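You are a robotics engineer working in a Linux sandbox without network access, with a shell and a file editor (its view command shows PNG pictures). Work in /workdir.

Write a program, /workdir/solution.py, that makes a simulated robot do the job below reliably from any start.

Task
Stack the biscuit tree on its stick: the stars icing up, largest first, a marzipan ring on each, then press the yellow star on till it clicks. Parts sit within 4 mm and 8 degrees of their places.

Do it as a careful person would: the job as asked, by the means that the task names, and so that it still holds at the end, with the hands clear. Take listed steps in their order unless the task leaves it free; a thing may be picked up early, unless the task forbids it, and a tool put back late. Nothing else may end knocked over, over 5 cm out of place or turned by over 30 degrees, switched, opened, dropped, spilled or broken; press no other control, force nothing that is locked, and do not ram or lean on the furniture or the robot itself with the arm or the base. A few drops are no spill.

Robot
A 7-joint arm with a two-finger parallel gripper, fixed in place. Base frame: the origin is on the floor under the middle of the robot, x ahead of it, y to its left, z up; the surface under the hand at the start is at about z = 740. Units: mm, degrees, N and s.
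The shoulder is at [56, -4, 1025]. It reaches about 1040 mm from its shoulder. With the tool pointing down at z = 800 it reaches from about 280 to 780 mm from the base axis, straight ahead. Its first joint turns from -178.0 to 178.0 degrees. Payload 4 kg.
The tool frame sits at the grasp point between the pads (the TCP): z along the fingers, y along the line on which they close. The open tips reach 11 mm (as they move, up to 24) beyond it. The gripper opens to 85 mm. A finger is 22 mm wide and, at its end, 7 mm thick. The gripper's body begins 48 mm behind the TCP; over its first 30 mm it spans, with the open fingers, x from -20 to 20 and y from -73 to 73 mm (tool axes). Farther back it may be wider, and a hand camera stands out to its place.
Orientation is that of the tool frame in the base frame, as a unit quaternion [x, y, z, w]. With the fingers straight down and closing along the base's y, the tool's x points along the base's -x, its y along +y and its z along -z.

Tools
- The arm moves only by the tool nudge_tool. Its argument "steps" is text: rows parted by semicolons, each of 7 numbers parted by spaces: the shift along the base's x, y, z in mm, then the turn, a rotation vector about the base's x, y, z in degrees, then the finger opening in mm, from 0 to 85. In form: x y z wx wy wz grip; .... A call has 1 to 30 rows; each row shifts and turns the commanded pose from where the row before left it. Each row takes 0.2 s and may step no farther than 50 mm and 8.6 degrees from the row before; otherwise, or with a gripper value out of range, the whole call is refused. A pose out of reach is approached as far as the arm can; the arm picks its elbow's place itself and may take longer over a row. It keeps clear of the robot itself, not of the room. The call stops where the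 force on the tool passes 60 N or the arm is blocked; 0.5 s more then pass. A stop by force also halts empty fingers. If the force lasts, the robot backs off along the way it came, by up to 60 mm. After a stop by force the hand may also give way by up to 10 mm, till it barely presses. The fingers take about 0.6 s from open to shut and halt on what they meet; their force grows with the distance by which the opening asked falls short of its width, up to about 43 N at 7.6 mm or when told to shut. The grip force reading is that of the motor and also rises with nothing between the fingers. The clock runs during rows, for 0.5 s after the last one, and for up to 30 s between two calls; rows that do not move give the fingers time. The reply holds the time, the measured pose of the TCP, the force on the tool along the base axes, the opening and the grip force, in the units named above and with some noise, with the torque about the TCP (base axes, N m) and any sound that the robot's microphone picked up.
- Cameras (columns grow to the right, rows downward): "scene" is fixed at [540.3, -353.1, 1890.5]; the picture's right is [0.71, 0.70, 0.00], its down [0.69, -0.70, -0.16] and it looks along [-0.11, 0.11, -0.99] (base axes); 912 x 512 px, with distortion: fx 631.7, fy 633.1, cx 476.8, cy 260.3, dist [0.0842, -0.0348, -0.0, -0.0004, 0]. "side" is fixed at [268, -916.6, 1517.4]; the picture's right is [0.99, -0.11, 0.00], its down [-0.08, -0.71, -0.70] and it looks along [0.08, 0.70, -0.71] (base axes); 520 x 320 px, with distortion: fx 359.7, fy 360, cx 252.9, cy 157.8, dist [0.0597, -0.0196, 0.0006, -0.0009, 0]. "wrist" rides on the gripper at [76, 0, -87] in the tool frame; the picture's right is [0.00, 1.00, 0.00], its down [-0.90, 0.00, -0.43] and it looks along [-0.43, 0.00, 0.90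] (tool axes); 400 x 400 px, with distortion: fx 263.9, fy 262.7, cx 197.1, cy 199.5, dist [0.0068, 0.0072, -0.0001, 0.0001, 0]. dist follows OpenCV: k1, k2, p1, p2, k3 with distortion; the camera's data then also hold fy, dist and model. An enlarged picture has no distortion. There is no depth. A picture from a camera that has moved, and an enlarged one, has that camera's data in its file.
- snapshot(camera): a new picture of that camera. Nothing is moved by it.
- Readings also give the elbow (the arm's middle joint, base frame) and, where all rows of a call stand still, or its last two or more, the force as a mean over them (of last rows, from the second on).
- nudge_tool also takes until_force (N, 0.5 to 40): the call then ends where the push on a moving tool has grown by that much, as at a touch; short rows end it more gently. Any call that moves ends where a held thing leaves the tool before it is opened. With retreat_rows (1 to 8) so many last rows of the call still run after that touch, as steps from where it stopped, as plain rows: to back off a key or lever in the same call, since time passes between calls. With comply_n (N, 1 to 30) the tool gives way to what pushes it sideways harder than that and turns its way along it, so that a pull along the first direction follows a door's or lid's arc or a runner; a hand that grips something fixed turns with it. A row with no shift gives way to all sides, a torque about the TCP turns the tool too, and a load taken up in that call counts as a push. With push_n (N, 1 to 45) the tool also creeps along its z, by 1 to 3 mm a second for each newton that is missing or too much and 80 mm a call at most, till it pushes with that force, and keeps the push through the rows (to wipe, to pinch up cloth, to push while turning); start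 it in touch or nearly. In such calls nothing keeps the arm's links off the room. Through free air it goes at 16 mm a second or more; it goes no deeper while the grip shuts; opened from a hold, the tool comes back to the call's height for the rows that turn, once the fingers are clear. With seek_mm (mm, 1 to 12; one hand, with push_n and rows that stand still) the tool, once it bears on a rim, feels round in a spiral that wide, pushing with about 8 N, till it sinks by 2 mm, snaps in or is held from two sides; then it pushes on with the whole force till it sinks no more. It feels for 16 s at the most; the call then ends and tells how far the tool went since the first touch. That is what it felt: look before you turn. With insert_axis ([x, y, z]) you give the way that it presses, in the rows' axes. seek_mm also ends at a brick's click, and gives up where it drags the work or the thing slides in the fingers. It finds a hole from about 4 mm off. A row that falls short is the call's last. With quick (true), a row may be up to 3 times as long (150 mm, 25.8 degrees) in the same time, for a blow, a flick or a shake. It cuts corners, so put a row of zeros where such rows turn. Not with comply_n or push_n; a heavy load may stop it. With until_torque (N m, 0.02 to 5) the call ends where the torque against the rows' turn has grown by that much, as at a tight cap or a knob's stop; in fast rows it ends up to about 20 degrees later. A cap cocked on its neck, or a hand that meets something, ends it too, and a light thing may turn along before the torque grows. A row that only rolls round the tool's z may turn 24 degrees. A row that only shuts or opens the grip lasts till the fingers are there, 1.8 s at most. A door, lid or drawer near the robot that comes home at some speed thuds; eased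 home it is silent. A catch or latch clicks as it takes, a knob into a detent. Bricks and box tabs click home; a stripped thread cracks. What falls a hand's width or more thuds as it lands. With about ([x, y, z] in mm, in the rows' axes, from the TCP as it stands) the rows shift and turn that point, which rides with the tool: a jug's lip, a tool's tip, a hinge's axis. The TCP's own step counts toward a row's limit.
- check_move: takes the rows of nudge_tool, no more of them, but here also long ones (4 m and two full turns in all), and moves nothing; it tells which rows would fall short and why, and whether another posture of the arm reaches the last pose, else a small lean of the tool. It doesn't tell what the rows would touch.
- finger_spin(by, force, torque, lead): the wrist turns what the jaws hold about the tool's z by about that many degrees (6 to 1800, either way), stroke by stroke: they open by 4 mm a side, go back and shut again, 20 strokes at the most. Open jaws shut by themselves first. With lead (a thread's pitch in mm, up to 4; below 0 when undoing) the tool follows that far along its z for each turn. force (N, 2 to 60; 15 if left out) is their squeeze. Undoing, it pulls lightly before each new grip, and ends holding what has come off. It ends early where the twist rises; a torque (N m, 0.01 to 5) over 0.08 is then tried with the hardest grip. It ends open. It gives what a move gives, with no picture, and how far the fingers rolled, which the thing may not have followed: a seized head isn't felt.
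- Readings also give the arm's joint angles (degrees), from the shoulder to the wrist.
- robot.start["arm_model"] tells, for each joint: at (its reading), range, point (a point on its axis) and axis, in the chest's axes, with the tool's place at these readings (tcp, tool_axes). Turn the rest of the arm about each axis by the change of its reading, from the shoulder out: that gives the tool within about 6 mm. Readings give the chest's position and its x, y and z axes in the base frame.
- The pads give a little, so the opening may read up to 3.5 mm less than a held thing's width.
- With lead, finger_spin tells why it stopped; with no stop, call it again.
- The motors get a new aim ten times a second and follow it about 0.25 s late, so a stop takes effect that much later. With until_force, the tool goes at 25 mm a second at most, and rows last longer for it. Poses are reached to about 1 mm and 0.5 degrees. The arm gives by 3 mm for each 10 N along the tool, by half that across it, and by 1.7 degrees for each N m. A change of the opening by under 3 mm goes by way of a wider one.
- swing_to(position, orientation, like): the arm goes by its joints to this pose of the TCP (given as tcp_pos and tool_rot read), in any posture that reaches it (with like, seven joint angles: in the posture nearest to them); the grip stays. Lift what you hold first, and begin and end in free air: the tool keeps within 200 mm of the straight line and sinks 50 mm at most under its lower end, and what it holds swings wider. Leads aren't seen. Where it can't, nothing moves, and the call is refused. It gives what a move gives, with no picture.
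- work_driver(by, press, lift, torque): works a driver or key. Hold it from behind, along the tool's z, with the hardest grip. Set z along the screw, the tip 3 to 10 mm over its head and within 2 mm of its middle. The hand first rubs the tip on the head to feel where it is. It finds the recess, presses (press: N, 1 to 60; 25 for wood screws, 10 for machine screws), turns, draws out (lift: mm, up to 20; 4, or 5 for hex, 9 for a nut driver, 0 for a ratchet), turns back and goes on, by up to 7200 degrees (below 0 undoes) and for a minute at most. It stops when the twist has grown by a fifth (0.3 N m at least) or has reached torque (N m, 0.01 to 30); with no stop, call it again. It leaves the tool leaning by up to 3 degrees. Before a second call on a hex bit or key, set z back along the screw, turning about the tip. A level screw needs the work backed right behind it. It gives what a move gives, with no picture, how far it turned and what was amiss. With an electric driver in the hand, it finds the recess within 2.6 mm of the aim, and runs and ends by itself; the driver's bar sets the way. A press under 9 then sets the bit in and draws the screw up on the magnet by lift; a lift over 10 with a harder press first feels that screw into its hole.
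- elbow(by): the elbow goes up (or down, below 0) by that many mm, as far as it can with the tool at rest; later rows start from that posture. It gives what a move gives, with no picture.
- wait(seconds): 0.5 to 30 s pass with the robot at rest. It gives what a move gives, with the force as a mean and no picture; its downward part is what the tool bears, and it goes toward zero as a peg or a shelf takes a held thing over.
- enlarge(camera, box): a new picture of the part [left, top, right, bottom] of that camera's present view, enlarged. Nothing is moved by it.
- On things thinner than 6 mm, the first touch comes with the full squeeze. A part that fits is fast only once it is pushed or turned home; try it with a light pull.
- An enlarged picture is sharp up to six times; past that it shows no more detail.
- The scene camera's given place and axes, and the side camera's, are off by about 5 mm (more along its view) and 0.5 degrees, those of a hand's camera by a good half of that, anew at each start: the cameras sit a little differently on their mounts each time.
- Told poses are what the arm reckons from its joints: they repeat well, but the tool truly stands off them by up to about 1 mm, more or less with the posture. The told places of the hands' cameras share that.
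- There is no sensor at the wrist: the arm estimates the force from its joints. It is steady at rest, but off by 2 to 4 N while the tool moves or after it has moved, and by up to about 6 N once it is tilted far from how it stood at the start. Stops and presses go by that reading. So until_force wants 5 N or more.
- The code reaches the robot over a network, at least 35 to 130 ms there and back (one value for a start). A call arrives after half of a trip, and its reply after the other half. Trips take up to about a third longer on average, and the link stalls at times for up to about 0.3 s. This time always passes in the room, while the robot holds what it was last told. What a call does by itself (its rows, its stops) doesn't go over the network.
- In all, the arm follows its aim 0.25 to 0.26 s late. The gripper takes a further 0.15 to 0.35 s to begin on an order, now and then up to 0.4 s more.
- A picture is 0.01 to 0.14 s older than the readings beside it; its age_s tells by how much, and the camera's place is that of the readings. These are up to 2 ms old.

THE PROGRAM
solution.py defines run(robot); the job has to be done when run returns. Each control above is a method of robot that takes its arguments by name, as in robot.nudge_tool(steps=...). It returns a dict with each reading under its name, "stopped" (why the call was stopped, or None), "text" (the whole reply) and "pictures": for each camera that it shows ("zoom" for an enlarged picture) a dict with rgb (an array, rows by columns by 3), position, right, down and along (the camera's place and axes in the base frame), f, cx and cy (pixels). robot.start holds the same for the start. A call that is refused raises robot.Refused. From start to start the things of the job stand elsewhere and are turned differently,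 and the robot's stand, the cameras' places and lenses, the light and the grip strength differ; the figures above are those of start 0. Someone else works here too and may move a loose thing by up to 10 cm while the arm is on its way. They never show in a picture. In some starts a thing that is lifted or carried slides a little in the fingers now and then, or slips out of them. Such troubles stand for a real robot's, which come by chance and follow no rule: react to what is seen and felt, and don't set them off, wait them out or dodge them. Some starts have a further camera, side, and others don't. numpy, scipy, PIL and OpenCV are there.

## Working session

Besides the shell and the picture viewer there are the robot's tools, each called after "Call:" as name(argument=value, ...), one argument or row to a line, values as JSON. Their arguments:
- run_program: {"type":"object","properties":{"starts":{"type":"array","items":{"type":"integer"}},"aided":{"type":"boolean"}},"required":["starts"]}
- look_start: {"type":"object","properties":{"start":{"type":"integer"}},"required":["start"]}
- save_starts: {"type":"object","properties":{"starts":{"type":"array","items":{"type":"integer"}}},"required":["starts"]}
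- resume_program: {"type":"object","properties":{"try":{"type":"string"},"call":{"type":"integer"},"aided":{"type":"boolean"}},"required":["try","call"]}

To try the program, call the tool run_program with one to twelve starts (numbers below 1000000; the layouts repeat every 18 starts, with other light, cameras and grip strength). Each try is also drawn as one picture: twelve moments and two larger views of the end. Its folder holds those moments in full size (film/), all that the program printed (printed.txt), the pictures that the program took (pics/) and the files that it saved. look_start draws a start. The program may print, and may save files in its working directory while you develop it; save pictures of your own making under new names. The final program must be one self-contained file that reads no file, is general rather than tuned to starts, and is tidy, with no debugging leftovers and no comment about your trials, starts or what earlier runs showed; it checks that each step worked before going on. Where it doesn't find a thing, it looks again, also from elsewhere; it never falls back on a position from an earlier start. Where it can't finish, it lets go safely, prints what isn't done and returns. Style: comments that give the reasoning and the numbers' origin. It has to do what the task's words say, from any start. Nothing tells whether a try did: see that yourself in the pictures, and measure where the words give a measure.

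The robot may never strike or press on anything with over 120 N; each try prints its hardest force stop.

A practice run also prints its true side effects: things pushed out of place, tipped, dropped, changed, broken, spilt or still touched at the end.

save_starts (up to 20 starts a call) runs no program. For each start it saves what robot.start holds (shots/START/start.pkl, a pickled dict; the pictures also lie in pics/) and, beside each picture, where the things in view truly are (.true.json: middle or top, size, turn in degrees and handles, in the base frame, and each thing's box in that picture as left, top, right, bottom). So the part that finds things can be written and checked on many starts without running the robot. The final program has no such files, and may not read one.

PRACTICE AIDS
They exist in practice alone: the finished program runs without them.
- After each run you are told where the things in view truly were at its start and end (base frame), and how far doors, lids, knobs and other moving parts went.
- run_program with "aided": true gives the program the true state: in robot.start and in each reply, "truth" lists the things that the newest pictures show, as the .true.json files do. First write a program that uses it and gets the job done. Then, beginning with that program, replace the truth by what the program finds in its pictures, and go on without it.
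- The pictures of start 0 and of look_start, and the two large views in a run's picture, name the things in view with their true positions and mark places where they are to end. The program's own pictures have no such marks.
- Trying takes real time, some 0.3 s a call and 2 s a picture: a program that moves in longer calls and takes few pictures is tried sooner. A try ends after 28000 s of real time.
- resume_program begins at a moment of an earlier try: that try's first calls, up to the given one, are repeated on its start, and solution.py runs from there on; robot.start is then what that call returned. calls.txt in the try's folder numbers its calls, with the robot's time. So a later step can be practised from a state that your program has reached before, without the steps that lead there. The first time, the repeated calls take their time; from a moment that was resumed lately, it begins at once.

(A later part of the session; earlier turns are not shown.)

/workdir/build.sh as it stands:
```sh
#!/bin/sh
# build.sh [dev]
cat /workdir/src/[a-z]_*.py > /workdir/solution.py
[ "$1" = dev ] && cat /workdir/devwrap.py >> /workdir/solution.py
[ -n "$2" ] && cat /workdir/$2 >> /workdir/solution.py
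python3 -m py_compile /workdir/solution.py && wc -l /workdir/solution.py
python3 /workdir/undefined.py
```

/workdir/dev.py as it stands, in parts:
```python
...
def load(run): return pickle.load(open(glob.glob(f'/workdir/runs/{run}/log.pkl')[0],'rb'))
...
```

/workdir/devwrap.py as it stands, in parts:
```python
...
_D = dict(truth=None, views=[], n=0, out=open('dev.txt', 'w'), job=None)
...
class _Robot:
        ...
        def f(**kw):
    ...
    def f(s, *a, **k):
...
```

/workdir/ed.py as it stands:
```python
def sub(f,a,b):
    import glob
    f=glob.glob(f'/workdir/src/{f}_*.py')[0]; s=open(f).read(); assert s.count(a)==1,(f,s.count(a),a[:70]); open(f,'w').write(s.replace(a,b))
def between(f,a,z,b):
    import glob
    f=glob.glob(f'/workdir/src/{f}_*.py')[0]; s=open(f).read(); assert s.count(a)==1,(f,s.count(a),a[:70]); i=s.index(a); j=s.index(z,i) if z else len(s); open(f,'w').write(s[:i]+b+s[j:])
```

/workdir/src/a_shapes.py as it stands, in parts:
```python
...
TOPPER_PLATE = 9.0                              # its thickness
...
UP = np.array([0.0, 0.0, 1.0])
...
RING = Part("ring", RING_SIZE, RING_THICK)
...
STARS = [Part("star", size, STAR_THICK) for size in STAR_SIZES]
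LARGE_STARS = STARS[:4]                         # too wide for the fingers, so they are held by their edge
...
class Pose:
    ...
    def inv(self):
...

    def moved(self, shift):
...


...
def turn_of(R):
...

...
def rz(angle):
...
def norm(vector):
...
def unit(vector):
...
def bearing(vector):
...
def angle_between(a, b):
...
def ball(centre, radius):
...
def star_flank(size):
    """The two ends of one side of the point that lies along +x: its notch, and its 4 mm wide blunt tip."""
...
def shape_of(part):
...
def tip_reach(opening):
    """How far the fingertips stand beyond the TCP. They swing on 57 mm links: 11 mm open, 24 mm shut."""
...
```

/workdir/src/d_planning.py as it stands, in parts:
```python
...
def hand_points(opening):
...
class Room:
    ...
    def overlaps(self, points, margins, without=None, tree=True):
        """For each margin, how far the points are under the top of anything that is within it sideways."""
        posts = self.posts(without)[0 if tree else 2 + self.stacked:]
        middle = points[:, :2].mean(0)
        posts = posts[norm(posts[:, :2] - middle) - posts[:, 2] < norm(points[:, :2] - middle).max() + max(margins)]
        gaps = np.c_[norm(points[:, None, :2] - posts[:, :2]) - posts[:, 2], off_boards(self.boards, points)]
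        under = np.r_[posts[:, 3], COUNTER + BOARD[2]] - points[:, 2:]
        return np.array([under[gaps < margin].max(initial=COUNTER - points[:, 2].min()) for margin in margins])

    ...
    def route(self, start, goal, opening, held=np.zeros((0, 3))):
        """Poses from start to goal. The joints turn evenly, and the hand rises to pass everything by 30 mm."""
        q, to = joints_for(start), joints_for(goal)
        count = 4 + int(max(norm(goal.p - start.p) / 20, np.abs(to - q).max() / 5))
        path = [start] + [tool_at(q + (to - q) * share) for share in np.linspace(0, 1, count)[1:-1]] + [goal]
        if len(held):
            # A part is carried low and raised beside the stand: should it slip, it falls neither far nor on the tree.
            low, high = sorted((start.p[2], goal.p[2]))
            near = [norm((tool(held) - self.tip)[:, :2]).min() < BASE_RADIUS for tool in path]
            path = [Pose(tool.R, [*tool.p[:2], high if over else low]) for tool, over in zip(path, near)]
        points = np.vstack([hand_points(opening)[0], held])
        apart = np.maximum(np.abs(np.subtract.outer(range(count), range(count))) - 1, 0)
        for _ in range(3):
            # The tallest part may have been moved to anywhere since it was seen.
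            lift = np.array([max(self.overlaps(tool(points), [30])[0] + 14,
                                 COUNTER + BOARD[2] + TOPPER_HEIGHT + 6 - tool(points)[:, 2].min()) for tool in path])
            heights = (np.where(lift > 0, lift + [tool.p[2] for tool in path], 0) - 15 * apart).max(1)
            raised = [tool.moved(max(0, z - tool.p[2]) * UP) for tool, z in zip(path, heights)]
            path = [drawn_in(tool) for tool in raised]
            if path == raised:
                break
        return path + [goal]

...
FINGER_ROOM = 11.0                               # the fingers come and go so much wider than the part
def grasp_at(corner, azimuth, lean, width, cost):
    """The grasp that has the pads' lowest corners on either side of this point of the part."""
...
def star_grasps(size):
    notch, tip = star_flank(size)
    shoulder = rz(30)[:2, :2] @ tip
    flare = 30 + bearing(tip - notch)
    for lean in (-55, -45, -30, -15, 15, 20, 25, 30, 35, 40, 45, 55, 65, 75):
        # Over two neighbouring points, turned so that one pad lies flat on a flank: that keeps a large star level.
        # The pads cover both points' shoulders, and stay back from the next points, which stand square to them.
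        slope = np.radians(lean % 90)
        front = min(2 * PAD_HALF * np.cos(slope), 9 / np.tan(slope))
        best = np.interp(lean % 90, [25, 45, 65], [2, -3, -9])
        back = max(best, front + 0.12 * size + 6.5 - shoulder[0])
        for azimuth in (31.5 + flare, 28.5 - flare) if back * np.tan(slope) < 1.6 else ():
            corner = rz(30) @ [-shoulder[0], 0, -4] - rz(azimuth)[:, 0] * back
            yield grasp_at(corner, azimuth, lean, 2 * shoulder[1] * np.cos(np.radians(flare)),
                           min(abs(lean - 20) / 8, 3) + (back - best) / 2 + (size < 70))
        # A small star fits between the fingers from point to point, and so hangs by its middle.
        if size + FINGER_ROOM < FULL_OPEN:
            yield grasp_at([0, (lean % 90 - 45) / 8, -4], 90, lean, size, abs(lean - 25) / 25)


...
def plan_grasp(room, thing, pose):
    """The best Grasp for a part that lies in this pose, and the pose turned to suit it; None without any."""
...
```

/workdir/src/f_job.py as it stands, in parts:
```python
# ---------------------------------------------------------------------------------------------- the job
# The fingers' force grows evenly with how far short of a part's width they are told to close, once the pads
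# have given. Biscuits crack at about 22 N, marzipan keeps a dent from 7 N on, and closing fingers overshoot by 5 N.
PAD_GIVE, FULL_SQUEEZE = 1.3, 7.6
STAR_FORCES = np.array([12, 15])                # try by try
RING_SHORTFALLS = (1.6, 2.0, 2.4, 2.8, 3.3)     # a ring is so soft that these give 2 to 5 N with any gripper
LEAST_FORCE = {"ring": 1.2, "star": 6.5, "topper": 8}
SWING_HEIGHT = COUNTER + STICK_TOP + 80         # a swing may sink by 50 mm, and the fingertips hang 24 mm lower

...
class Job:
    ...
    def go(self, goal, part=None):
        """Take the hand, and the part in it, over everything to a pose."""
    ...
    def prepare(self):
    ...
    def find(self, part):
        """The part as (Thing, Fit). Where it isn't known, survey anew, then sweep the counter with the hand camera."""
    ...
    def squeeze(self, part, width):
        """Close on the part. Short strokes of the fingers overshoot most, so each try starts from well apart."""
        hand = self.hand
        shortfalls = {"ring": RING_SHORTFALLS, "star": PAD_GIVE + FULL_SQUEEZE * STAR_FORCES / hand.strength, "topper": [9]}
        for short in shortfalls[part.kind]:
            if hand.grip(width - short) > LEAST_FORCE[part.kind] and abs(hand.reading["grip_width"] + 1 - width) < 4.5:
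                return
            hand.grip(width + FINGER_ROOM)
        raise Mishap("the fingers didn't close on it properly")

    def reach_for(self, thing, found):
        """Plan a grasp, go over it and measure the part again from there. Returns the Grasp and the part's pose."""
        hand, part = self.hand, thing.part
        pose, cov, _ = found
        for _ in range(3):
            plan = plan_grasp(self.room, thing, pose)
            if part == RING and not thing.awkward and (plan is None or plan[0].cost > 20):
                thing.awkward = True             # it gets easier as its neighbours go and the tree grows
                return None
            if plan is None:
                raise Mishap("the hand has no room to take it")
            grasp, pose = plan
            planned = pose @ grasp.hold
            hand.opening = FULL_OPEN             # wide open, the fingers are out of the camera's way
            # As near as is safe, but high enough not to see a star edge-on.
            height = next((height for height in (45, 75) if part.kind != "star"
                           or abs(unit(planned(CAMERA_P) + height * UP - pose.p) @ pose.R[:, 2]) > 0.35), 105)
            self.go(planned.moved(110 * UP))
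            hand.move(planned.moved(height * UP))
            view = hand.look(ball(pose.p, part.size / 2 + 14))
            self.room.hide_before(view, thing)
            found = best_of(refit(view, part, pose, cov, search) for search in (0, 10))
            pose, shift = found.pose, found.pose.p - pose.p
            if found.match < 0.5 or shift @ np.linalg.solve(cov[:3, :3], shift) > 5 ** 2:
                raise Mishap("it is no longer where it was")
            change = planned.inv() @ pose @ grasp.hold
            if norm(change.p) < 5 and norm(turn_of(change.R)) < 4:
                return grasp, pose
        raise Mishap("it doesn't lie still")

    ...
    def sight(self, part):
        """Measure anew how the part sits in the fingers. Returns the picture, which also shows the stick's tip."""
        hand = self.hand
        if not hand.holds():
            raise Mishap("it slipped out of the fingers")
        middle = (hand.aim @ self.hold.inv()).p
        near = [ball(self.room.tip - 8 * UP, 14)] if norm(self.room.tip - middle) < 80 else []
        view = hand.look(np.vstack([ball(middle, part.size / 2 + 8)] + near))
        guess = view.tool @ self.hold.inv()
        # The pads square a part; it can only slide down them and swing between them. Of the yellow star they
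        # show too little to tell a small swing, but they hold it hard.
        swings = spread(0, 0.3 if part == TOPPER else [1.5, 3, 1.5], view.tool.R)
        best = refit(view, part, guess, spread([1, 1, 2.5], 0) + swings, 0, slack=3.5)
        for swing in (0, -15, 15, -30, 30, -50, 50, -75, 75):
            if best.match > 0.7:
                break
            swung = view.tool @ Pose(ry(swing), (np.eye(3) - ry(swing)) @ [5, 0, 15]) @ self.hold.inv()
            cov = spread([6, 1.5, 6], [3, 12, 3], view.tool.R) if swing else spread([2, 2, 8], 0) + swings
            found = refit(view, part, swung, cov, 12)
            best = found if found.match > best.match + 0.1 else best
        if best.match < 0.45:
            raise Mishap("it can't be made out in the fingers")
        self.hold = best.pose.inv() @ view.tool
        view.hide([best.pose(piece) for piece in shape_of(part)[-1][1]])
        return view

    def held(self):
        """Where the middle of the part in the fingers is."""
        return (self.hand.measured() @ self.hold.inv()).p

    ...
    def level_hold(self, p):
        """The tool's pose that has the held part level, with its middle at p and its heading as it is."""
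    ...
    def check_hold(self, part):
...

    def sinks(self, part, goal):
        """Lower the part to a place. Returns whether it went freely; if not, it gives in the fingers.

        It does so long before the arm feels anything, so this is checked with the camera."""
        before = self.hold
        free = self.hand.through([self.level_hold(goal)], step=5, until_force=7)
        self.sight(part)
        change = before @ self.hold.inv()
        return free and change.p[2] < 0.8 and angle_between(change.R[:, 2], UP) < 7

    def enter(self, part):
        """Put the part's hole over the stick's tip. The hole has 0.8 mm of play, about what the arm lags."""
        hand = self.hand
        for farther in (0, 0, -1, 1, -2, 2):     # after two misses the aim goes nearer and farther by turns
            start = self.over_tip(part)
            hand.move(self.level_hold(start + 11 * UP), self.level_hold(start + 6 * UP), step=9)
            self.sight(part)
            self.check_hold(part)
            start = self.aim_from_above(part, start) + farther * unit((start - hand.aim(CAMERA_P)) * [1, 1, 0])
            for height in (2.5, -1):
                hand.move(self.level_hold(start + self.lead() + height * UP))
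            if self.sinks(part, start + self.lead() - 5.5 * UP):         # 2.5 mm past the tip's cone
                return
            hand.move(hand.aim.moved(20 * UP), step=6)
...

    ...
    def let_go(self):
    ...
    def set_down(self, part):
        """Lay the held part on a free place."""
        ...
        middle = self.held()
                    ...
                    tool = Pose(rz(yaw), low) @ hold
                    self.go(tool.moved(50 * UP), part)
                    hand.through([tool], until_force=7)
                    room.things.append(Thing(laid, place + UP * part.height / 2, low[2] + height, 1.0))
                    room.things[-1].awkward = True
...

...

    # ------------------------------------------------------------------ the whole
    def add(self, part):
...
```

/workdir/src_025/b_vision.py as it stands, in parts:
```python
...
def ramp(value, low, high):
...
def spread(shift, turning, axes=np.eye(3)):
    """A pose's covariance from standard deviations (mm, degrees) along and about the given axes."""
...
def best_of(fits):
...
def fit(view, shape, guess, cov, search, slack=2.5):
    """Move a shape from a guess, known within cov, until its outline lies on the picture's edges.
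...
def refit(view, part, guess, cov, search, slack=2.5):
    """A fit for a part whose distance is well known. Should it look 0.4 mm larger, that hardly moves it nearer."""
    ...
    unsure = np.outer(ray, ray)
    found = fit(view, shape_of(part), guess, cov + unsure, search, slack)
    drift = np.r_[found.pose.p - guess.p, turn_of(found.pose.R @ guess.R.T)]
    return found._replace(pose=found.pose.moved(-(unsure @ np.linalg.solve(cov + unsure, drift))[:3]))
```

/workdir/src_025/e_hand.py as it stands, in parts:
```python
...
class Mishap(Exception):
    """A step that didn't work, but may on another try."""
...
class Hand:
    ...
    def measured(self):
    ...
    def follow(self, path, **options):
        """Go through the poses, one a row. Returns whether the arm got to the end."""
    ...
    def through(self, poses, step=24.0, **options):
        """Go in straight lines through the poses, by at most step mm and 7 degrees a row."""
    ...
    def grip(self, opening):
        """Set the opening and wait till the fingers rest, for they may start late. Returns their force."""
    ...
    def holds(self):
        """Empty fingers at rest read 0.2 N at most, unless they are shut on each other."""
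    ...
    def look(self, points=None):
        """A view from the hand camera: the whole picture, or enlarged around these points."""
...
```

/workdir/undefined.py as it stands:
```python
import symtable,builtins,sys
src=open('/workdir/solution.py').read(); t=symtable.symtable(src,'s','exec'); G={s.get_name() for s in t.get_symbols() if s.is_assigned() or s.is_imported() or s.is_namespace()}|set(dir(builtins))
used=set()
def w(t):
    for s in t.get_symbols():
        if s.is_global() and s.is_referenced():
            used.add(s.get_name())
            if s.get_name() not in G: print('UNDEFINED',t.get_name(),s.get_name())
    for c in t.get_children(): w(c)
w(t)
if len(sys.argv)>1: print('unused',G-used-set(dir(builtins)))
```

Call:
run_program(
  starts=[0,11],
  aided=true,
)

```text
start 0: the program ran to its end; ended at 340 s after 199 calls; force stops 0; side effects: none; picture: runs/027_start0/film.png
truly, at the start (base frame, mm): tree stand middle [581.0, -171.0, 834.0], turned -133.0 degrees; star biscuit middle [693.0, 188.0, 759.0], turned 152.0 degrees; marzipan ring middle [579.0, 142.0, 746.0], turned -81.0 degrees; star biscuit middle [238.0, -354.0, 755.0], turned 146.0 degrees; marzipan ring middle [563.0, -264.0, 746.0], turned -74.0 degrees; star biscuit middle [595.0, -459.0, 745.0], turned 164.0 degrees; marzipan ring middle [861.0, 36.0, 746.0], turned 78.0 degrees; star biscuit middle [685.0, -55.0, 763.0], turned 11.0 degrees; marzipan ring middle [341.0, -267.0, 764.0], turned -77.0 degrees; star biscuit middle [462.0, -515.0, 745.0], turned -29.0 degrees; marzipan ring middle [474.0, -102.0, 746.0], turned -86.0 degrees; star biscuit middle [858.0, -54.0, 761.0], turned -135.0 degrees; marzipan ring middle [373.0, -211.0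, 764.0], turned -168.0 degrees; star biscuit middle [757.0, -199.0, 745.0], turned -79.0 degrees; marzipan ring middle [323.0, -125.0, 746.0], turned -148.0 degrees; sugar star middle [650.0, -266.0, 763.0], turned 59.0 degrees
truly, at the end (base frame, mm): tree stand middle [581.0, -171.0, 834.0], turned -133.0 degrees; star biscuit middle [706.0, 203.0, 755.0], turned 141.0 degrees; marzipan ring middle [579.0, 142.0, 746.0], turned -81.0 degrees; star biscuit middle [238.0, -354.0, 755.0], turned 146.0 degrees; marzipan ring middle [563.0, -264.0, 746.0], turned -74.0 degrees; star biscuit middle [595.0, -459.0, 745.0], turned 164.0 degrees; marzipan ring middle [861.0, 36.0, 746.0], turned 78.0 degrees; star biscuit middle [685.0, -54.0, 763.0], turned 11.0 degrees; marzipan ring middle [341.0, -267.0, 764.0], turned -77.0 degrees; star biscuit middle [462.0, -515.0, 745.0], turned -29.0 degrees; marzipan ring middle [474.0, -102.0, 746.0], turned -86.0 degrees; star biscuit middle [872.0, -69.0, 754.0], turned -135.0 degrees; marzipan ring middle [373.0, -211.0, 764.0], turned -168.0 degrees; star biscuit middle [757.0, -199.0, 745.0], turned -79.0 degrees; marzipan ring middle [323.0, -125.0, 746.0], turned -148.0 degrees; sugar star middle [650.0, -266.0, 763.0], turned 59.0 degrees
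stacked 0 real 212 cpu 29

start 11: the program ran to its end; ended at 286 s after 192 calls; force stops 0; side effects: none; picture: runs/027_start11/film.png
truly, at the start (base frame, mm): tree stand middle [579.0, -183.0, 834.0], turned -132.0 degrees; star biscuit middle [488.0, -40.0, 745.0], turned -50.0 degrees; marzipan ring middle [685.0, 37.0, 764.0], turned 123.0 degrees; star biscuit middle [213.0, -394.0, 755.0], turned 135.0 degrees; marzipan ring middle [987.0, -5.0, 746.0], turned -11.0 degrees; star biscuit middle [504.0, -399.0, 763.0], turned 141.0 degrees; marzipan ring middle [379.0, -88.0, 746.0], turned 64.0 degrees; star biscuit middle [870.0, -53.0, 763.0], turned -44.0 degrees; marzipan ring middle [290.0, -220.0, 764.0], turned -139.0 degrees; star biscuit middle [303.0, -468.0, 759.0], turned 124.0 degrees; marzipan ring middle [419.0, -487.0, 746.0], turned -82.0 degrees; star biscuit middle [773.0, 138.0, 755.0], turned -103.0 degrees; marzipan ring middle [368.0, -201.0, 764.0], turned -81.0 degrees; star biscuit middle [441.0, -150.0, 745.0], turned -57.0 degrees; marzipan ring middle [182.0, -267.0, 746.0], turned -67.0 degrees; sugar star middle [361.0, -416.0, 781.0], turned -79.0 degrees
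truly, at the end (base frame, mm): tree stand middle [579.0, -183.0, 834.0], turned -132.0 degrees; star biscuit middle [512.0, -21.0, 745.0], turned -45.0 degrees; marzipan ring middle [685.0, 37.0, 764.0], turned 123.0 degrees; star biscuit middle [213.0, -394.0, 755.0], turned 135.0 degrees; marzipan ring middle [987.0, -5.0, 746.0], turned -11.0 degrees; star biscuit middle [504.0, -399.0, 763.0], turned 141.0 degrees; marzipan ring middle [379.0, -88.0, 746.0], turned 64.0 degrees; star biscuit middle [870.0, -53.0, 763.0], turned -44.0 degrees; marzipan ring middle [290.0, -220.0, 764.0], turned -139.0 degrees; star biscuit middle [303.0, -468.0, 759.0], turned 124.0 degrees; marzipan ring middle [419.0, -487.0, 746.0], turned -82.0 degrees; star biscuit middle [773.0, 138.0, 755.0], turned -103.0 degrees; marzipan ring middle [368.0, -201.0, 764.0], turned -81.0 degrees; star biscuit middle [441.0, -150.0, 745.0], turned -57.0 degrees; marzipan ring middle [182.0, -267.0, 746.0], turned -67.0 degrees; sugar star middle [361.0, -416.0, 781.0], turned -79.0 degrees
stacked 0 real 176 cpu 21
```

```bash
cd /workdir && tail -n 12 runs/027*/g.txt
```

```text
==> runs/027_start0/g.txt <==
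15 f 13.6 lean 20 0.3/13.9N 0.3/13.7N 0.2/13.5N
12 f 12.2 lean 20 11.0/11.8N 17.1/12.2N
10 f 8.9 lean 20 30.2/8.6N
8 it can't be made out in the fingers
6.5 it can't be made out in the fingers
5 it can't be made out in the fingers
12 f 12.1 lean 20 0.3/12.7N 0.3/12.2N 0.3/12.1N
12 f 12.6 lean 20 16.5/12.0N

==> runs/027_start11/g.txt <==
15 f 13.6 lean 20 4.3/13.3N 7.3/13.3N 8.8/13.4N
12 f 11.1 lean 20 29.7/11.3N
10 f 11.0 lean 20 6.5/10.7N 29.2/11.3N
8 f 8.6 lean 20 29.9/9.0N
6.5 f 6.5 lean 20 30.0/6.8N
5 f 5.1 lean 20 30.0/5.4N
12 f 13.3 lean 20 0.4/13.4N 0.9/13.2N 1.1/13.5N
12 f 11.4 lean 20 30.1/11.6N
```

```bash
cd /workdir && cat > x8.py <<'E'
VARIANTS=[(20,2,1.5),(20,-3,1.5),(20,-3,6),(20,2,6),(20,-3,14),(10,0,1.5),(10,-3,8),(0,-3,1.5),(30,-3,1.5),(30,-6,8),(45,-6,1.5),(45,-10,10),(20,6,1.5),(20,-3,22)]
def _run(R):
    j=Job(R); h=j.hand; j.prepare(); out=open('g.txt','w')
    part=STARS[0]; size=part.size
    thing,found=j.find(part); pose=found.pose; home=pose.p.copy()
    g0,pose=plan_grasp(j.room,thing,pose); R0=pose.R
    j.go((pose@g0.hold).moved(60*UP))
    notch,tip=star_flank(size); sh=rz(30)[:2,:2]@tip; flare=30+bearing(tip-notch)
    for lean,back,extra in VARIANTS:
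      o=[]
      for F in (11,8.5,6.5,5):
        az=30+flare+extra
        corner=rz(30)@[-sh[0],0,-4]-rz(az)[:,0]*back
        g=grasp_at(corner,az,lean+1e-3,2*sh[1]*np.cos(np.radians(flare)),0)
        # true width between the pads
        poly=np.vstack([np.linspace(np.r_[notch*[1,s],0],np.r_[tip*[1,s],0],60)@rz(60*i).T for i in range(6) for s in (1,-1)])
        loc=np.vstack([g.hold.inv()(poly+z*UP) for z in (-3.8,0,4)]); loc=loc[(abs(loc[:,0])<11)&(loc[:,2]<tip_reach(57))]
        w=np.ptp(loc[:,1]); mid=(loc[:,1].max()+loc[:,1].min())/2; hold=g.hold@Pose(p=[0,mid,0])
        h.opening=85; h.through([(pose@hold).moved(45*UP)])
        v=h.look(ball(pose.p,70)); f=best_of(refit(v,part,pose,spread([4,4,.2],[.2,.2,6]),s) for s in (0,15)); pose=f.pose
        tool=pose@hold; h.grip(w+9); h.through([tool.moved(25*UP),tool],step=12,until_force=8)
        fo=h.grip(w-PAD_GIVE-FULL_SQUEEZE*F/h.strength); j.hold=pose.inv()@h.measured(); h0=j.hold
        h.through([tool.moved(6*UP),tool.moved(35*UP)],step=10); h.through([tool.moved(15*UP),tool.moved(39*UP),tool.moved(15*UP),tool.moved(39*UP)])
        try: j.sight(part); c=h0@j.hold.inv(); a=angle_between(c.R[:,2],UP); yw=turn_of(c.R)[2]
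        except Mishap: a=99; yw=0
        o.append('%.1fN w%.1f/%.1f sw%.1f yaw%.1f |'%(h.reading['grasp_force'],w,h.reading['grip_width'],a,yw))
        back_to=(Pose(R0,home)@h0) if a<10 else tool
        h.through([back_to.moved(10*UP),back_to.moved(0.5*UP)],step=12,until_force=8); j.let_go()
        if a<10: pose=Pose(R0,home)
        else: break
      print(lean,back,extra,*o,file=out,flush=True)
E
./build.sh dev x8.py
```

```text
1836 /workdir/solution.py
```

Call:
run_program(
  starts=[11],
  aided=true,
)

```text
start 11: the program ran to its end; ended at 295 s after 227 calls; force stops 0; side effects: none; picture: runs/028_start11/film.png
truly, at the start (base frame, mm): tree stand middle [579.0, -183.0, 834.0], turned -132.0 degrees; star biscuit middle [488.0, -40.0, 745.0], turned -50.0 degrees; marzipan ring middle [685.0, 37.0, 764.0], turned 123.0 degrees; star biscuit middle [213.0, -394.0, 755.0], turned 135.0 degrees; marzipan ring middle [987.0, -5.0, 746.0], turned -11.0 degrees; star biscuit middle [504.0, -399.0, 763.0], turned 141.0 degrees; marzipan ring middle [379.0, -88.0, 746.0], turned 64.0 degrees; star biscuit middle [870.0, -53.0, 763.0], turned -44.0 degrees; marzipan ring middle [290.0, -220.0, 764.0], turned -139.0 degrees; star biscuit middle [303.0, -468.0, 759.0], turned 124.0 degrees; marzipan ring middle [419.0, -487.0, 746.0], turned -82.0 degrees; star biscuit middle [773.0, 138.0, 755.0], turned -103.0 degrees; marzipan ring middle [368.0, -201.0, 764.0], turned -81.0 degrees; star biscuit middle [441.0, -150.0, 745.0], turned -57.0 degrees; marzipan ring middle [182.0, -267.0, 746.0], turned -67.0 degrees; sugar star middle [361.0, -416.0, 781.0], turned -79.0 degrees
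truly, at the end (base frame, mm): tree stand middle [579.0, -183.0, 834.0], turned -132.0 degrees; star biscuit middle [554.0, -20.0, 745.0], turned -3.0 degrees; marzipan ring middle [685.0, 37.0, 764.0], turned 123.0 degrees; star biscuit middle [213.0, -394.0, 755.0], turned 135.0 degrees; marzipan ring middle [987.0, -5.0, 746.0], turned -11.0 degrees; star biscuit middle [504.0, -399.0, 763.0], turned 141.0 degrees; marzipan ring middle [379.0, -88.0, 746.0], turned 64.0 degrees; star biscuit middle [870.0, -53.0, 763.0], turned -44.0 degrees; marzipan ring middle [290.0, -220.0, 764.0], turned -139.0 degrees; star biscuit middle [303.0, -468.0, 759.0], turned 124.0 degrees; marzipan ring middle [419.0, -487.0, 746.0], turned -82.0 degrees; star biscuit middle [773.0, 138.0, 755.0], turned -103.0 degrees; marzipan ring middle [368.0, -201.0, 764.0], turned -81.0 degrees; star biscuit middle [441.0, -150.0, 745.0], turned -57.0 degrees; marzipan ring middle [182.0, -267.0, 746.0], turned -67.0 degrees; sugar star middle [361.0, -416.0, 781.0], turned -79.0 degrees
stacked 0 real 162 cpu 11
```

```bash
cd /workdir && cat runs/028*/g.txt
```

```text
20 2 1.5 11.7N w57.4/57.2 sw99.0 yaw0.0 |
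20 -3 1.5 8.1N w57.6/56.8 sw99.0 yaw0.0 |
20 -3 6 0.1N w59.2/54.4 sw99.0 yaw0.0 |
20 2 6 6.3N w58.6/56.8 sw24.4 yaw2.9 |
20 -3 14 0.1N w92.9/85.2 sw99.0 yaw0.0 |
10 0 1.5 8.8N w57.5/56.8 sw25.3 yaw2.0 |
10 -3 8 0.1N w64.7/60.4 sw99.0 yaw0.0 |
0 -3 1.5 0.2N w57.6/52.4 sw99.0 yaw0.0 |
30 -3 1.5 8.9N w57.4/56.8 sw25.6 yaw1.4 |
30 -6 8 0.1N w59.3/54.8 sw99.0 yaw0.0 |
45 -6 1.5 0.2N w57.3/52.4 sw99.0 yaw0.0 |
45 -10 10 4.2N w59.6/56.8 sw99.0 yaw0.0 |
20 6 1.5 10.8N w57.3/57.2 sw25.4 yaw0.0 |
20 -3 22 0.0N w95.5/85.2 sw99.0 yaw0.0 |
```

```bash
cd /workdir && tail -n 8 runs/02[2-4]*/g.txt | cut -c1-200
```

```text
==> runs/022_start0/g.txt <==
108 w57 lean 20 tilt 18 2:-0.0/6 3:-0.0/8 4:-0.0/16 5:CRASH
98 w52 lean -55 tilt 12 2:0.1/5 3:0.1/8 4:0.1/12 5:0.1/16 5:0.1/17 6:CRASH
88 w47 lean 20 tilt 0 2:0.2/7 3:0.2/8 4:0.2/17 5:0.2/20 5:0.2/21 6:CRASH
78 w42 lean 25 tilt 0 2:0.0/5 3:0.0/8 4:0.0/16 5:0.0/21 5:0.0/21 6:CRASH
68 w37 lean -45 tilt 1 2:0.2/5 3:0.2/8 4:0.2/16 5:0.2/22 5:0.2/21 6:CRASH
58 w58 lean -55 tilt 23 2:0.0/5 3:0.0/7 4:0.0/16 5:0.0/21 5:0.0/21 6:CRASH
48 w27 lean 25 tilt 0 2:0.1/7 3:0.1/8 4:0.1/17 5:0.1/21 5:0.1/21 6:6.1/0 6:6.1/0 7:7.3/0 7:7.3/0 8:8.5/0 8:8.5/0 9:9.3/0 10:10.6/0 11:11.3/0 12:12.5/0

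==> runs/022_start3/g.txt <==
108 w57 lean 20 tilt 0 2:-0.0/3 3:0.3/8 4:0.3/10 5:0.3/12 5:0.3/12 6:0.3/17 6:0.3/17 7:CRASH
98 w52 lean -55 tilt 0 2:0.1/5 3:0.1/6 4:0.1/10 5:0.1/13 5:0.1/13 6:0.1/17 6:0.1/17 7:0.1/21 7:0.1/21 8:0.1/21 8:0.1/21 9:0.1/17 10:0.1/19 11:0.1/22 12:0.1/22
88 w47 lean 25 tilt 0 2:0.2/6 3:0.2/9 4:0.2/11 5:0.2/13 5:0.2/13 6:0.2/17 6:0.2/17 7:0.2/21 7:0.2/21 8:0.2/21 8:0.2/21 9:-0.3/18 10:-0.3/20 11:-0.3/22 12:-0.3/22
78 w42 lean 35 tilt 16 2:0.0/4 3:0.0/8 4:0.0/9 5:0.0/12 5:0.0/13 6:0.0/17 6:0.0/17 7:0.0/21 7:0.0/22 8:0.0/21 8:0.0/21 9:0.0/18 10:0.0/19 11:0.0/22 12:0.0/22
68 w68 lean 55 tilt 1 2:0.0/6 3:0.0/6 4:0.0/10 5:0.0/12 5:0.0/13 6:0.0/17 6:0.0/17 7:CRASH
58 w58 lean 45 tilt 0 2:0.0/4 3:0.0/8 4:0.0/11 5:0.0/12 5:0.0/13 6:0.0/17 6:0.0/18 7:0.0/21 7:0.0/21 8:0.0/21 8:0.0/22 9:0.0/18 10:0.0/20 11:0.0/22 12:0.0/22
48 w48 lean 45 tilt 0 2:0.4/4 3:0.4/7 4:0.4/11 5:0.4/13 5:0.4/13 6:0.4/17 6:0.4/17 7:CRASH
```

```bash
cd /workdir && python3 - <<'E'
s=open('x8.py').read()
s=s.replace(s.split('\n')[0],"VARIANTS=[(20,2,1.5),(20,2,-4),(20,2,0),(20,2,4),(20,3,8),(15,2,1.5),(10,2,1.5),(10,2,5),(0,2,1.5),(30,2,1.5),(30,2,5),(45,-3,1.5),(45,0,4),(20,6,1.5),(20,8,8),(20,-1,1.5)]")
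s=s.replace("for F in (11,8.5,6.5,5):","for F in (16,14,12,10,8,6):")
s=s.replace("h.through([tool.moved(6*UP),tool.moved(35*UP)],step=10); h.through([tool.moved(15*UP),tool.moved(39*UP),tool.moved(15*UP),tool.moved(39*UP)])","h.through([tool.moved(6*UP),tool.moved(16*UP)],step=10); h.follow([tool.moved(z*UP) for z in (5,5,16,16,5,5,16,16,5,5,16,16)])")
s=s.replace("a<10","a<3").replace("o.append('%.1fN w%.1f/%.1f sw%.1f yaw%.1f |'%(h.reading['grasp_force'],w,h.reading['grip_width'],a,yw))","o.append('%.1fN sw%.1f y%.1f |'%(h.reading['grasp_force'],a,yw))")
s=s.replace("fo=h.grip(w-PAD_GIVE","fo=h.grip(57.1-PAD_GIVE")
open('x8.py','w').write(s)
E
./build.sh dev x8.py
```

```text
1836 /workdir/solution.py
```

Call:
run_program(
  starts=[11],
  aided=true,
)

```text
start 11: the program ran to its end; ended at 571 s after 457 calls; force stops 0; side effects: none; picture: runs/029_start11/film.png
truly, at the start (base frame, mm): tree stand middle [579.0, -183.0, 834.0], turned -132.0 degrees; star biscuit middle [488.0, -40.0, 745.0], turned -50.0 degrees; marzipan ring middle [685.0, 37.0, 764.0], turned 123.0 degrees; star biscuit middle [213.0, -394.0, 755.0], turned 135.0 degrees; marzipan ring middle [987.0, -5.0, 746.0], turned -11.0 degrees; star biscuit middle [504.0, -399.0, 763.0], turned 141.0 degrees; marzipan ring middle [379.0, -88.0, 746.0], turned 64.0 degrees; star biscuit middle [870.0, -53.0, 763.0], turned -44.0 degrees; marzipan ring middle [290.0, -220.0, 764.0], turned -139.0 degrees; star biscuit middle [303.0, -468.0, 759.0], turned 124.0 degrees; marzipan ring middle [419.0, -487.0, 746.0], turned -82.0 degrees; star biscuit middle [773.0, 138.0, 755.0], turned -103.0 degrees; marzipan ring middle [368.0, -201.0, 764.0], turned -81.0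 degrees; star biscuit middle [441.0, -150.0, 745.0], turned -57.0 degrees; marzipan ring middle [182.0, -267.0, 746.0], turned -67.0 degrees; sugar star middle [361.0, -416.0, 781.0], turned -79.0 degrees
truly, at the end (base frame, mm): tree stand middle [579.0, -183.0, 834.0], turned -132.0 degrees; star biscuit middle [488.0, -42.0, 745.0], turned -45.0 degrees; marzipan ring middle [685.0, 37.0, 764.0], turned 123.0 degrees; star biscuit middle [213.0, -394.0, 755.0], turned 135.0 degrees; marzipan ring middle [987.0, -5.0, 746.0], turned -11.0 degrees; star biscuit middle [504.0, -399.0, 763.0], turned 141.0 degrees; marzipan ring middle [379.0, -88.0, 746.0], turned 64.0 degrees; star biscuit middle [870.0, -53.0, 763.0], turned -44.0 degrees; marzipan ring middle [290.0, -220.0, 764.0], turned -139.0 degrees; star biscuit middle [303.0, -468.0, 759.0], turned 124.0 degrees; marzipan ring middle [419.0, -487.0, 746.0], turned -82.0 degrees; star biscuit middle [773.0, 138.0, 755.0], turned -103.0 degrees; marzipan ring middle [368.0, -201.0, 764.0], turned -81.0 degrees; star biscuit middle [441.0, -150.0, 745.0], turned -57.0 degrees; marzipan ring middle [182.0, -267.0, 746.0], turned -67.0 degrees; sugar star middle [361.0, -416.0, 781.0], turned -79.0 degrees
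stacked 0 real 346 cpu 16
```

```bash
cd /workdir && cat runs/029*/g.txt
```

```text
20 2 1.5 13.5N sw0.5 y0.7 | 13.2N sw0.5 y0.5 | 10.7N sw9.8 y1.4 |
20 2 -4 13.3N sw0.3 y-3.8 | 13.5N sw3.2 y-3.6 |
20 2 0 13.2N sw1.5 y0.0 | 13.4N sw0.1 y-0.2 | 10.6N sw9.4 y-0.2 |
20 2 4 13.5N sw3.5 y3.5 |
20 3 8 13.3N sw9.7 y6.4 |
15 2 1.5 13.2N sw0.1 y1.0 | 13.7N sw3.1 y1.3 |
10 2 1.5 13.3N sw0.6 y1.3 | 13.7N sw0.8 y1.0 | 10.7N sw9.5 y1.9 |
10 2 5 13.4N sw0.8 y4.9 | 13.7N sw1.8 y5.2 | 11.2N sw10.0 y4.9 |
0 2 1.5 13.6N sw3.5 y1.8 |
30 2 1.5 0.0N sw99.0 y0.0 |
30 2 5 13.6N sw99.0 y0.0 |
45 -3 1.5 13.5N sw99.0 y0.0 |
45 0 4 13.2N sw99.0 y0.0 |
20 6 1.5 13.5N sw0.3 y1.1 | 12.8N sw0.2 y1.2 | 11.4N sw9.8 y0.8 |
20 8 8 12.8N sw9.8 y5.5 |
20 -1 1.5 13.8N sw1.7 y1.5 | 12.7N sw3.0 y1.7 | 10.7N sw10.4 y2.4 |
```

```bash
cd /workdir && grep -E "MISHAP|!!" runs/029_start11/dev.txt | cut -c1-220 | head -12; python3 - <<'E'
import pickle
L=pickle.load(open('runs/029_start11/log.pkl','rb'))
print([t for t in L[22]['truth'] if 'star b' in t['name']][:2])
E
```

```text
  397 #313    . nudge [520.4, -11.3, 781.8] F [-0.6, -2.2, -1.5] g 50.0 0.0 [23 54 18 84  9 64 45] !! stopped in row 12: the held thing left the tool; the commanded pose is now the measured one
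  400 #313 MISHAP sight it slipped out of the fingers | 57__run_0 green n2 m0.98 p[491.5 -49.2 744.9] d[ 1.  -1.4  0. ] tilt0.1 ERR[-0.5 -0.2 -0.1] t0
  400 #314    . nudge [521.3, -11.2, 767.4] F [-1.5, 0.2, 1.3] g 50.0 0.0 [23 55 18 84  9 62 45] !! stopped in row 2: the force on the tool changed by as much as was asked; the commanded pose now lies on the row's line, 
  417 #327 MISHAP sight it can't be made out in the fingers | 59_sight_0 green n10 m0.31 p[489.2 -53.9 757.4] d[ 0.2 -4.2  6.9] tilt15.2 ERR[0.2 0.1 3.4] t10
  434 #341 MISHAP sight it can't be made out in the fingers | 61_sight_0 green n10 m0.15 p[471.6 -66.3 749.4] d[-19.6 -16.8   9. ] tilt29.5 ERR[-16.4 -11.3  -3.6] t9
  451 #355 MISHAP sight it can't be made out in the fingers | 63_sight_0 green n10 m0.25 p[478.6 -58.5 757.1] d[-9.4 -1.5 -4.1] tilt3.6 ERR[-10.4  -2.5   3.1] t10
[{'name': 'star biscuit', 'centre': [487.0, -41.0, 761.0], 'size': [108.0, 95.0, 10.0], 'yaw': -48.0, 'tilt': 1, 'foot_top_z': [755.0, 766.0]}, {'name': 'star biscuit', 'centre': [213.0, -394.0, 755.0], 'size': [98.0, 87.0, 10.0], 'yaw': 135.0, 'tilt': 12, 'foot_top_z': [739.0, 770.0]}]
```

```bash
cd /workdir && python3 - <<'E'
s=open('x8.py').read()
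s=s.replace(s.split('\n')[0],"VARIANTS=[(20,-8,-6.8),(20,-8,1.5),(20,-5,1.5),(10,-8,-6.8),(30,-13,-6.8),(30,-13,1.5),(38,-17,-6.8),(38,-17,1.5),(45,-20,-6.8),(20,-8,-3),(20,12,1.5)]")
s=s.replace("fo=h.grip(57.1-PAD_GIVE","fo=h.grip(w-PAD_GIVE")
s=s.replace("except Mishap: a=99; yw=0","except Mishap: h.look(); yw=99\n        a=[t for t in _D['truth'] if t['size'][0]==108][0]['tilt']+20*(not h.holds())")
s=s.replace("'%.1fN sw%.1f y%.1f |'%(h.reading['grasp_force'],a,yw)","'%.1fN w%.1f/%.1f sw%.0f y%.1f |'%(h.reading['grasp_force'],w,h.reading['grip_width'],a,yw)")
s=s.replace("h.opening=85; h.through([(pose@hold).moved(45*UP)])","h.opening=85; h.through([(pose@hold).moved(75*UP)])")
open('x8.py','w').write(s)
E
./build.sh dev x8.py
```

```text
1837 /workdir/solution.py
```

Call:
run_program(
  starts=[11],
  aided=true,
)

```text
start 11: the program ran to its end; ended at 309 s after 234 calls; force stops 0; side effects: none; picture: runs/030_start11/film.png
truly, at the start (base frame, mm): tree stand middle [579.0, -183.0, 834.0], turned -132.0 degrees; star biscuit middle [488.0, -40.0, 745.0], turned -50.0 degrees; marzipan ring middle [685.0, 37.0, 764.0], turned 123.0 degrees; star biscuit middle [213.0, -394.0, 755.0], turned 135.0 degrees; marzipan ring middle [987.0, -5.0, 746.0], turned -11.0 degrees; star biscuit middle [504.0, -399.0, 763.0], turned 141.0 degrees; marzipan ring middle [379.0, -88.0, 746.0], turned 64.0 degrees; star biscuit middle [870.0, -53.0, 763.0], turned -44.0 degrees; marzipan ring middle [290.0, -220.0, 764.0], turned -139.0 degrees; star biscuit middle [303.0, -468.0, 759.0], turned 124.0 degrees; marzipan ring middle [419.0, -487.0, 746.0], turned -82.0 degrees; star biscuit middle [773.0, 138.0, 755.0], turned -103.0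 degrees; marzipan ring middle [368.0, -201.0, 764.0], turned -81.0 degrees; star biscuit middle [441.0, -150.0, 745.0], turned -57.0 degrees; marzipan ring middle [182.0, -267.0, 746.0], turned -67.0 degrees; sugar star middle [361.0, -416.0, 781.0], turned -79.0 degrees
truly, at the end (base frame, mm): tree stand middle [579.0, -183.0, 834.0], turned -132.0 degrees; star biscuit middle [549.0, 9.0, 745.0], turned -36.0 degrees; marzipan ring middle [685.0, 37.0, 764.0], turned 123.0 degrees; star biscuit middle [213.0, -394.0, 755.0], turned 135.0 degrees; marzipan ring middle [987.0, -5.0, 746.0], turned -11.0 degrees; star biscuit middle [504.0, -399.0, 763.0], turned 141.0 degrees; marzipan ring middle [379.0, -88.0, 746.0], turned 64.0 degrees; star biscuit middle [870.0, -53.0, 763.0], turned -44.0 degrees; marzipan ring middle [290.0, -220.0, 764.0], turned -139.0 degrees; star biscuit middle [303.0, -468.0, 759.0], turned 124.0 degrees; marzipan ring middle [419.0, -487.0, 746.0], turned -82.0 degrees; star biscuit middle [773.0, 138.0, 755.0], turned -103.0 degrees; marzipan ring middle [368.0, -201.0, 764.0], turned -81.0 degrees; star biscuit middle [441.0, -150.0, 745.0], turned -57.0 degrees; marzipan ring middle [182.0, -267.0, 746.0], turned -67.0 degrees; sugar star middle [361.0, -416.0, 781.0], turned -79.0 degrees
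stacked 0 real 272 cpu 11
```

```bash
cd /workdir && cat runs/030*/g.txt; grep -E "!!" runs/030_start11/dev.txt | cut -c1-160 | head
```

```text
20 -8 -6.8 0.2N w56.2/49.2 sw20 y99.0 |
20 -8 1.5 0.1N w61.5/55.2 sw20 y99.0 |
20 -5 1.5 0.1N w57.6/50.4 sw20 y99.0 |
10 -8 -6.8 13.4N w55.8/54.8 sw0 y0.0 | 11.2N w55.8/54.8 sw0 y-0.0 | 8.5N w55.8/54.8 sw11 y-0.0 |
30 -13 -6.8 2.2N w55.4/49.2 sw0 y-0.4 | 0.1N w55.4/48.8 sw20 y99.0 |
30 -13 1.5 0.0N w56.4/49.6 sw20 y99.0 |
38 -17 -6.8 5.6N w54.8/50.8 sw7 y-0.6 |
38 -17 1.5 0.1N w55.8/48.8 sw20 y99.0 |
45 -20 -6.8 0.0N w54.5/47.6 sw20 y99.0 |
20 -8 -3 0.1N w56.2/49.2 sw20 y99.0 |
20 12 1.5 13.7N w57.2/56.8 sw10 y0.7 |
   83 #47    . nudge [514.4, -17.9, 779.3] F [-1.0, -1.1, -0.9] g 49.2 0.2 [16 50 18 87 -2 60 40] !! stopped in row 5: the held thing left the tool; the command
   85 #49    . nudge [513.5, -18.4, 771.5] F [1.6, -1.5, -1.1] g 50.8 3.4 [16 51 18 88 -2 59 40] !! stopped in row 2: the force on the tool changed by as much a
  116 #75    . nudge [529.7, -2.6, 779.7] F [0.1, 1.4, 0.6] g 50.4 0.1 [18 50 16 87  3 58 45] !! stopped in row 1: the held thing left the tool; the commanded p
  117 #77    . nudge [530.7, -2.4, 770.3] F [-0.6, -0.2, -1.0] g 51.6 3.2 [18 51 16 87  3 57 45] !! stopped in row 2: the force on the tool changed by as much a
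  185 #131    . nudge [514.0, -14.9, 772.7] F [-0.4, -1.0, 4.0] g 49.2 2.2 [18 58 18 77  2 72 35] !! stopped in row 7: the held thing left the tool; the command
  186 #133    . nudge [512.0, -19.1, 769.0] F [0.4, -2.1, 1.8] g 51.6 5.3 [18 58 18 78  2 71 35] !! stopped in row 2: the force on the tool changed by as much a
  202 #145    . nudge [520.2, -11.8, 779.7] F [-0.9, -0.4, -0.8] g 48.8 0.1 [17 57 17 76  2 74 34] !! stopped in row 5: the held thing left the tool; the comman
  203 #147    . nudge [522.0, -12.2, 768.9] F [0.1, -1.9, -0.3] g 51.6 5.2 [17 58 17 75  2 73 34] !! stopped in row 2: the force on the tool changed by as much 
  218 #159    . nudge [529.9, -5.0, 779.4] F [0.0, -0.6, -1.9] g 49.6 0.0 [18 57 15 76  7 72 37] !! stopped in row 5: the held thing left the tool; the commande
  220 #161    . nudge [529.6, -6.7, 773.5] F [-1.4, -0.9, 2.6] g 49.6 0.3 [18 57 15 76  7 71 37] !! stopped in row 2: the force on the tool changed by as much a
```

```bash
cd /workdir
cat > e31.py <<'E'
from ed import *
between('f','''# The fingers' force grows evenly''','''SWING_HEIGHT =''','''# The fingers' force grows evenly with how far short of a part's width they are told to close, once the pads
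# have given, but it comes out up to 5 N harder than reckoned. Biscuits crack at about 21 N and marzipan keeps a
# dent from 7 N on, so the grip is raised stroke by stroke, and only till it is enough.
PAD_GIVE, FULL_SQUEEZE = 1.3, 7.6
STAR_FORCES = np.arange(11, 22, 1.5)
RING_SHORTFALLS = (1.6, 2.0, 2.4, 2.8, 3.3)     # a ring is so soft that these give 2 to 5 N with any gripper
''')
between('f','''        shortfalls = {"ring": RING_SHORTFALLS''','''    def reach_for''','''        # Held by its edge, the largest star sags at under 13 N; that goes down with the square of the size.
        enough, shortfalls = {"ring": (1.2, RING_SHORTFALLS), "topper": (8, [TOPPER_PLATE]),
                              "star": (np.interp(part.size, [75, 108], [8, 15]),
                                       PAD_GIVE + FULL_SQUEEZE * STAR_FORCES / hand.strength)}[part.kind]
        for short in shortfalls:
            force = hand.grip(width - short)
            if abs(hand.reading["grip_width"] + 1 - width) > 4.5:
                break
            if force > enough:
                return
            hand.grip(width + FINGER_ROOM)
        raise Mishap("the fingers didn't close on it properly")

''')
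sub('d','''    for lean in (-55, -45, -30, -15, 15, 20,''','''    for lean in (-55, -45, -30, -15, 10, 15, 20,''')
sub('d','''        for azimuth in (31.5 + flare''','''        # At other leans than 10 to 25 degrees the pads have too little of a heavy star's flanks.
        weak = np.interp(size, [78, 108], [0, 14]) * ramp(abs(lean - 15), 8, 15)
        for azimuth in (31 + flare''')
sub('d','28.5 - flare','29 - flare')
sub('d','''(back - best) / 2 + (size < 70))''','''(back - best) / 2 + (size < 70) + weak)''')
# a star seen from below
sub('b','''    found = fit(view, shape_of(part), guess, cov + unsure, search, slack)
''','''    from_below = (view.camera.p - guess.p) @ guess.R[:, 2] < 0           # then no icing shows
    found = fit(view, shape_of(part)[-1:] if from_below else shape_of(part), guess, cov + unsure, search, slack)
''')
# rings that are held with next to no force
sub('f','''        if not hand.holds():
            raise Mishap("it slipped out of the fingers")
        middle =''','''        middle =''')
sub('f','''        for swing in (0, -15, 15''','''        # Marzipan yields, so the force may fade though a ring is still held.
        if not hand.holds() and (part != RING or best.match <= 0.7):
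            raise Mishap("it slipped out of the fingers")
        for swing in (0, -15, 15''')
sub('f','''    def held(self):''','''    def has(self, part):
        """Whether the part is still in the fingers."""
        try:
            return self.hold is not None and (self.hand.holds() or self.sight(part) is not None)
        except Mishap:
            return False

    def held(self):''')
between('f','''    def sinks(self''','''    def enter(self''','''    def stays(self, part):
        """Whether the part has neither risen nor tilted in the fingers since it was last measured."""
        before = self.hold
        self.sight(part)
        change = before @ self.hold.inv()
        return change.p[2] < 0.8 and angle_between(change.R[:, 2], UP) < 7

    def sinks(self, part, goal):
        """Lower the part to a place. Returns whether it went freely; if not, it gives in the fingers.

        It does so long before the arm feels anything, so this is checked with the camera."""
        free = self.hand.through([self.level_hold(goal)], step=5, until_force=7)
        return self.stays(part) and free

''') if 0 else None
sub('f','''        hand = self.hand
        self.enter(part)
        end =''','''        hand, gripped = self.hand, self.hold
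        if part in LARGE_STARS:                  # one that sags is better laid down before it is carried high
            self.check_hold(part)
            self.sight(part)
            if angle_between(gripped.R[2], self.hold.R[2]) > 12:
                raise Mishap("it sags in the fingers")
        self.enter(part)
        end =''')
sub('f','''                    self.go(tool.moved(50 * UP), part)
                    hand.through([tool], until_force=7)
''','''                    # A large star may have come to hang. Brought down in an arc about its far point, it still lands flat.
                    span = unit((low - tool.p) * [1, 1, 0]) * part.size * (part in LARGE_STARS)
                    self.go(tool.moved(0.65 * span + max(norm(span), 50) * UP), part)
                    hand.through([tool.moved(0.12 * span + 45 * UP), tool], until_force=7)
''')
between('f','''        for _ in range(3):
            if self.hold is None or not self.hand.holds():''','''    # ------------------------------------------------------------------ the whole''','''        hand = self.hand
        for _ in range(3):
            if not self.has(part):
                break
            try:
                self.set_down(part)
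                return False
            except Mishap as mishap:
                print(f"laying it down: {mishap}")
        else:                                    # as a last resort, straight down to just over whatever is there
            points = hand.aim(hand_points(hand.reading["grip_width"])[0])
            hand.through([hand.aim.moved(UP * min(0, self.room.overlaps(points, [5])[0] + 6))], until_force=7)
        lost = self.hold is not None
        self.let_go()
        return lost

''')
E
python3 e31.py && ./build.sh dev; ls t2[0-6].py; grep -l plan_grasp t*.py; cat t26.py | head -30
```

```text
1833 /workdir/solution.py
t20.py
t21.py
t22.py
t23.py
t24.py
t25.py
t26.py
t10.py
t24.py
t25.py
from dev import *
import dev
D=[]
for run,names in (('025_start0',('23_','25_','22_')),('020_start9',('128_','122_')),('025_start13',('22_','19_')),('025_start9',('19_',)),('016_start6',('203_',)),('016_start8',('183_',)),('016_start1',('177_',))):
    for e in load(run):
        if e['name'].startswith(names):
            v=view_of(e); f=max([f for f in e['fits'] if 'yellow' in f[0][0][0]],key=lambda x:x[-1]); t=[t for t in e['truth'] if t['name'][:2]=='su'][0]
            if 'sight' in e['name']: v.hidden[:]=0; v.hide([v.tool(p) for p in finger_pieces(40.4)])
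            D.append([v,Pose(f[5][0],t['centre']),e['name']])
def shape(x):
    nr,tr,tw,b,zc,sr,sb,st,h,fb=x
    n=np.array([.809,.588])
    point=np.vstack([star_point(n*nr,(tr,tw),-h+b,h-b),star_point(n*(nr-1.2*b),(tr-b,max(.1,tw-.7*b)),-h,h)])
    return [('pale yellow',[point@(rx(90)@rz(90+72*i)).T+[0,0,zc] for i in range(5)]+[lathe([(sr-fb,sb),(sr,sb+fb),(sr,st-1.5),(sr-1.4,st)])])]
def ev(x,upd=False):
    sh=shape(x); M=[];C=0
    for d in D:
        v,g,_=d; r=fit(v,sh,g,spread(.7,2),0,1.5); P,n,e,ok=find_edges(v,sh,r.pose,7); m=np.abs(((e-v.project(P))*n).sum(1))/v.scale(g.p)
        C+=np.where(ok,np.minimum(m,.6),.6).mean(); M.append(r.match)
        if upd: d[1]=Pose(r.pose.R,g.p)
    return C/len(D),np.round(M,2)
x=np.array([10.6,20.9,1.4,1,2.6,9.9,-23.5,-7.5,4.5,1.]); c,M=ev(x,1); print(c,M)
for step in (.4,.3,.2):
    for i in range(10):
        for s in (step,-step):
            while True:
                y=x.copy(); y[i]+=s; k,m=ev(y)
                if k<c-2e-4 and y[9]>=0: x,c,M=y,k,m
                else: break
    ev(x,1); c,M=ev(x); print(x,c,M,flush=True)
```

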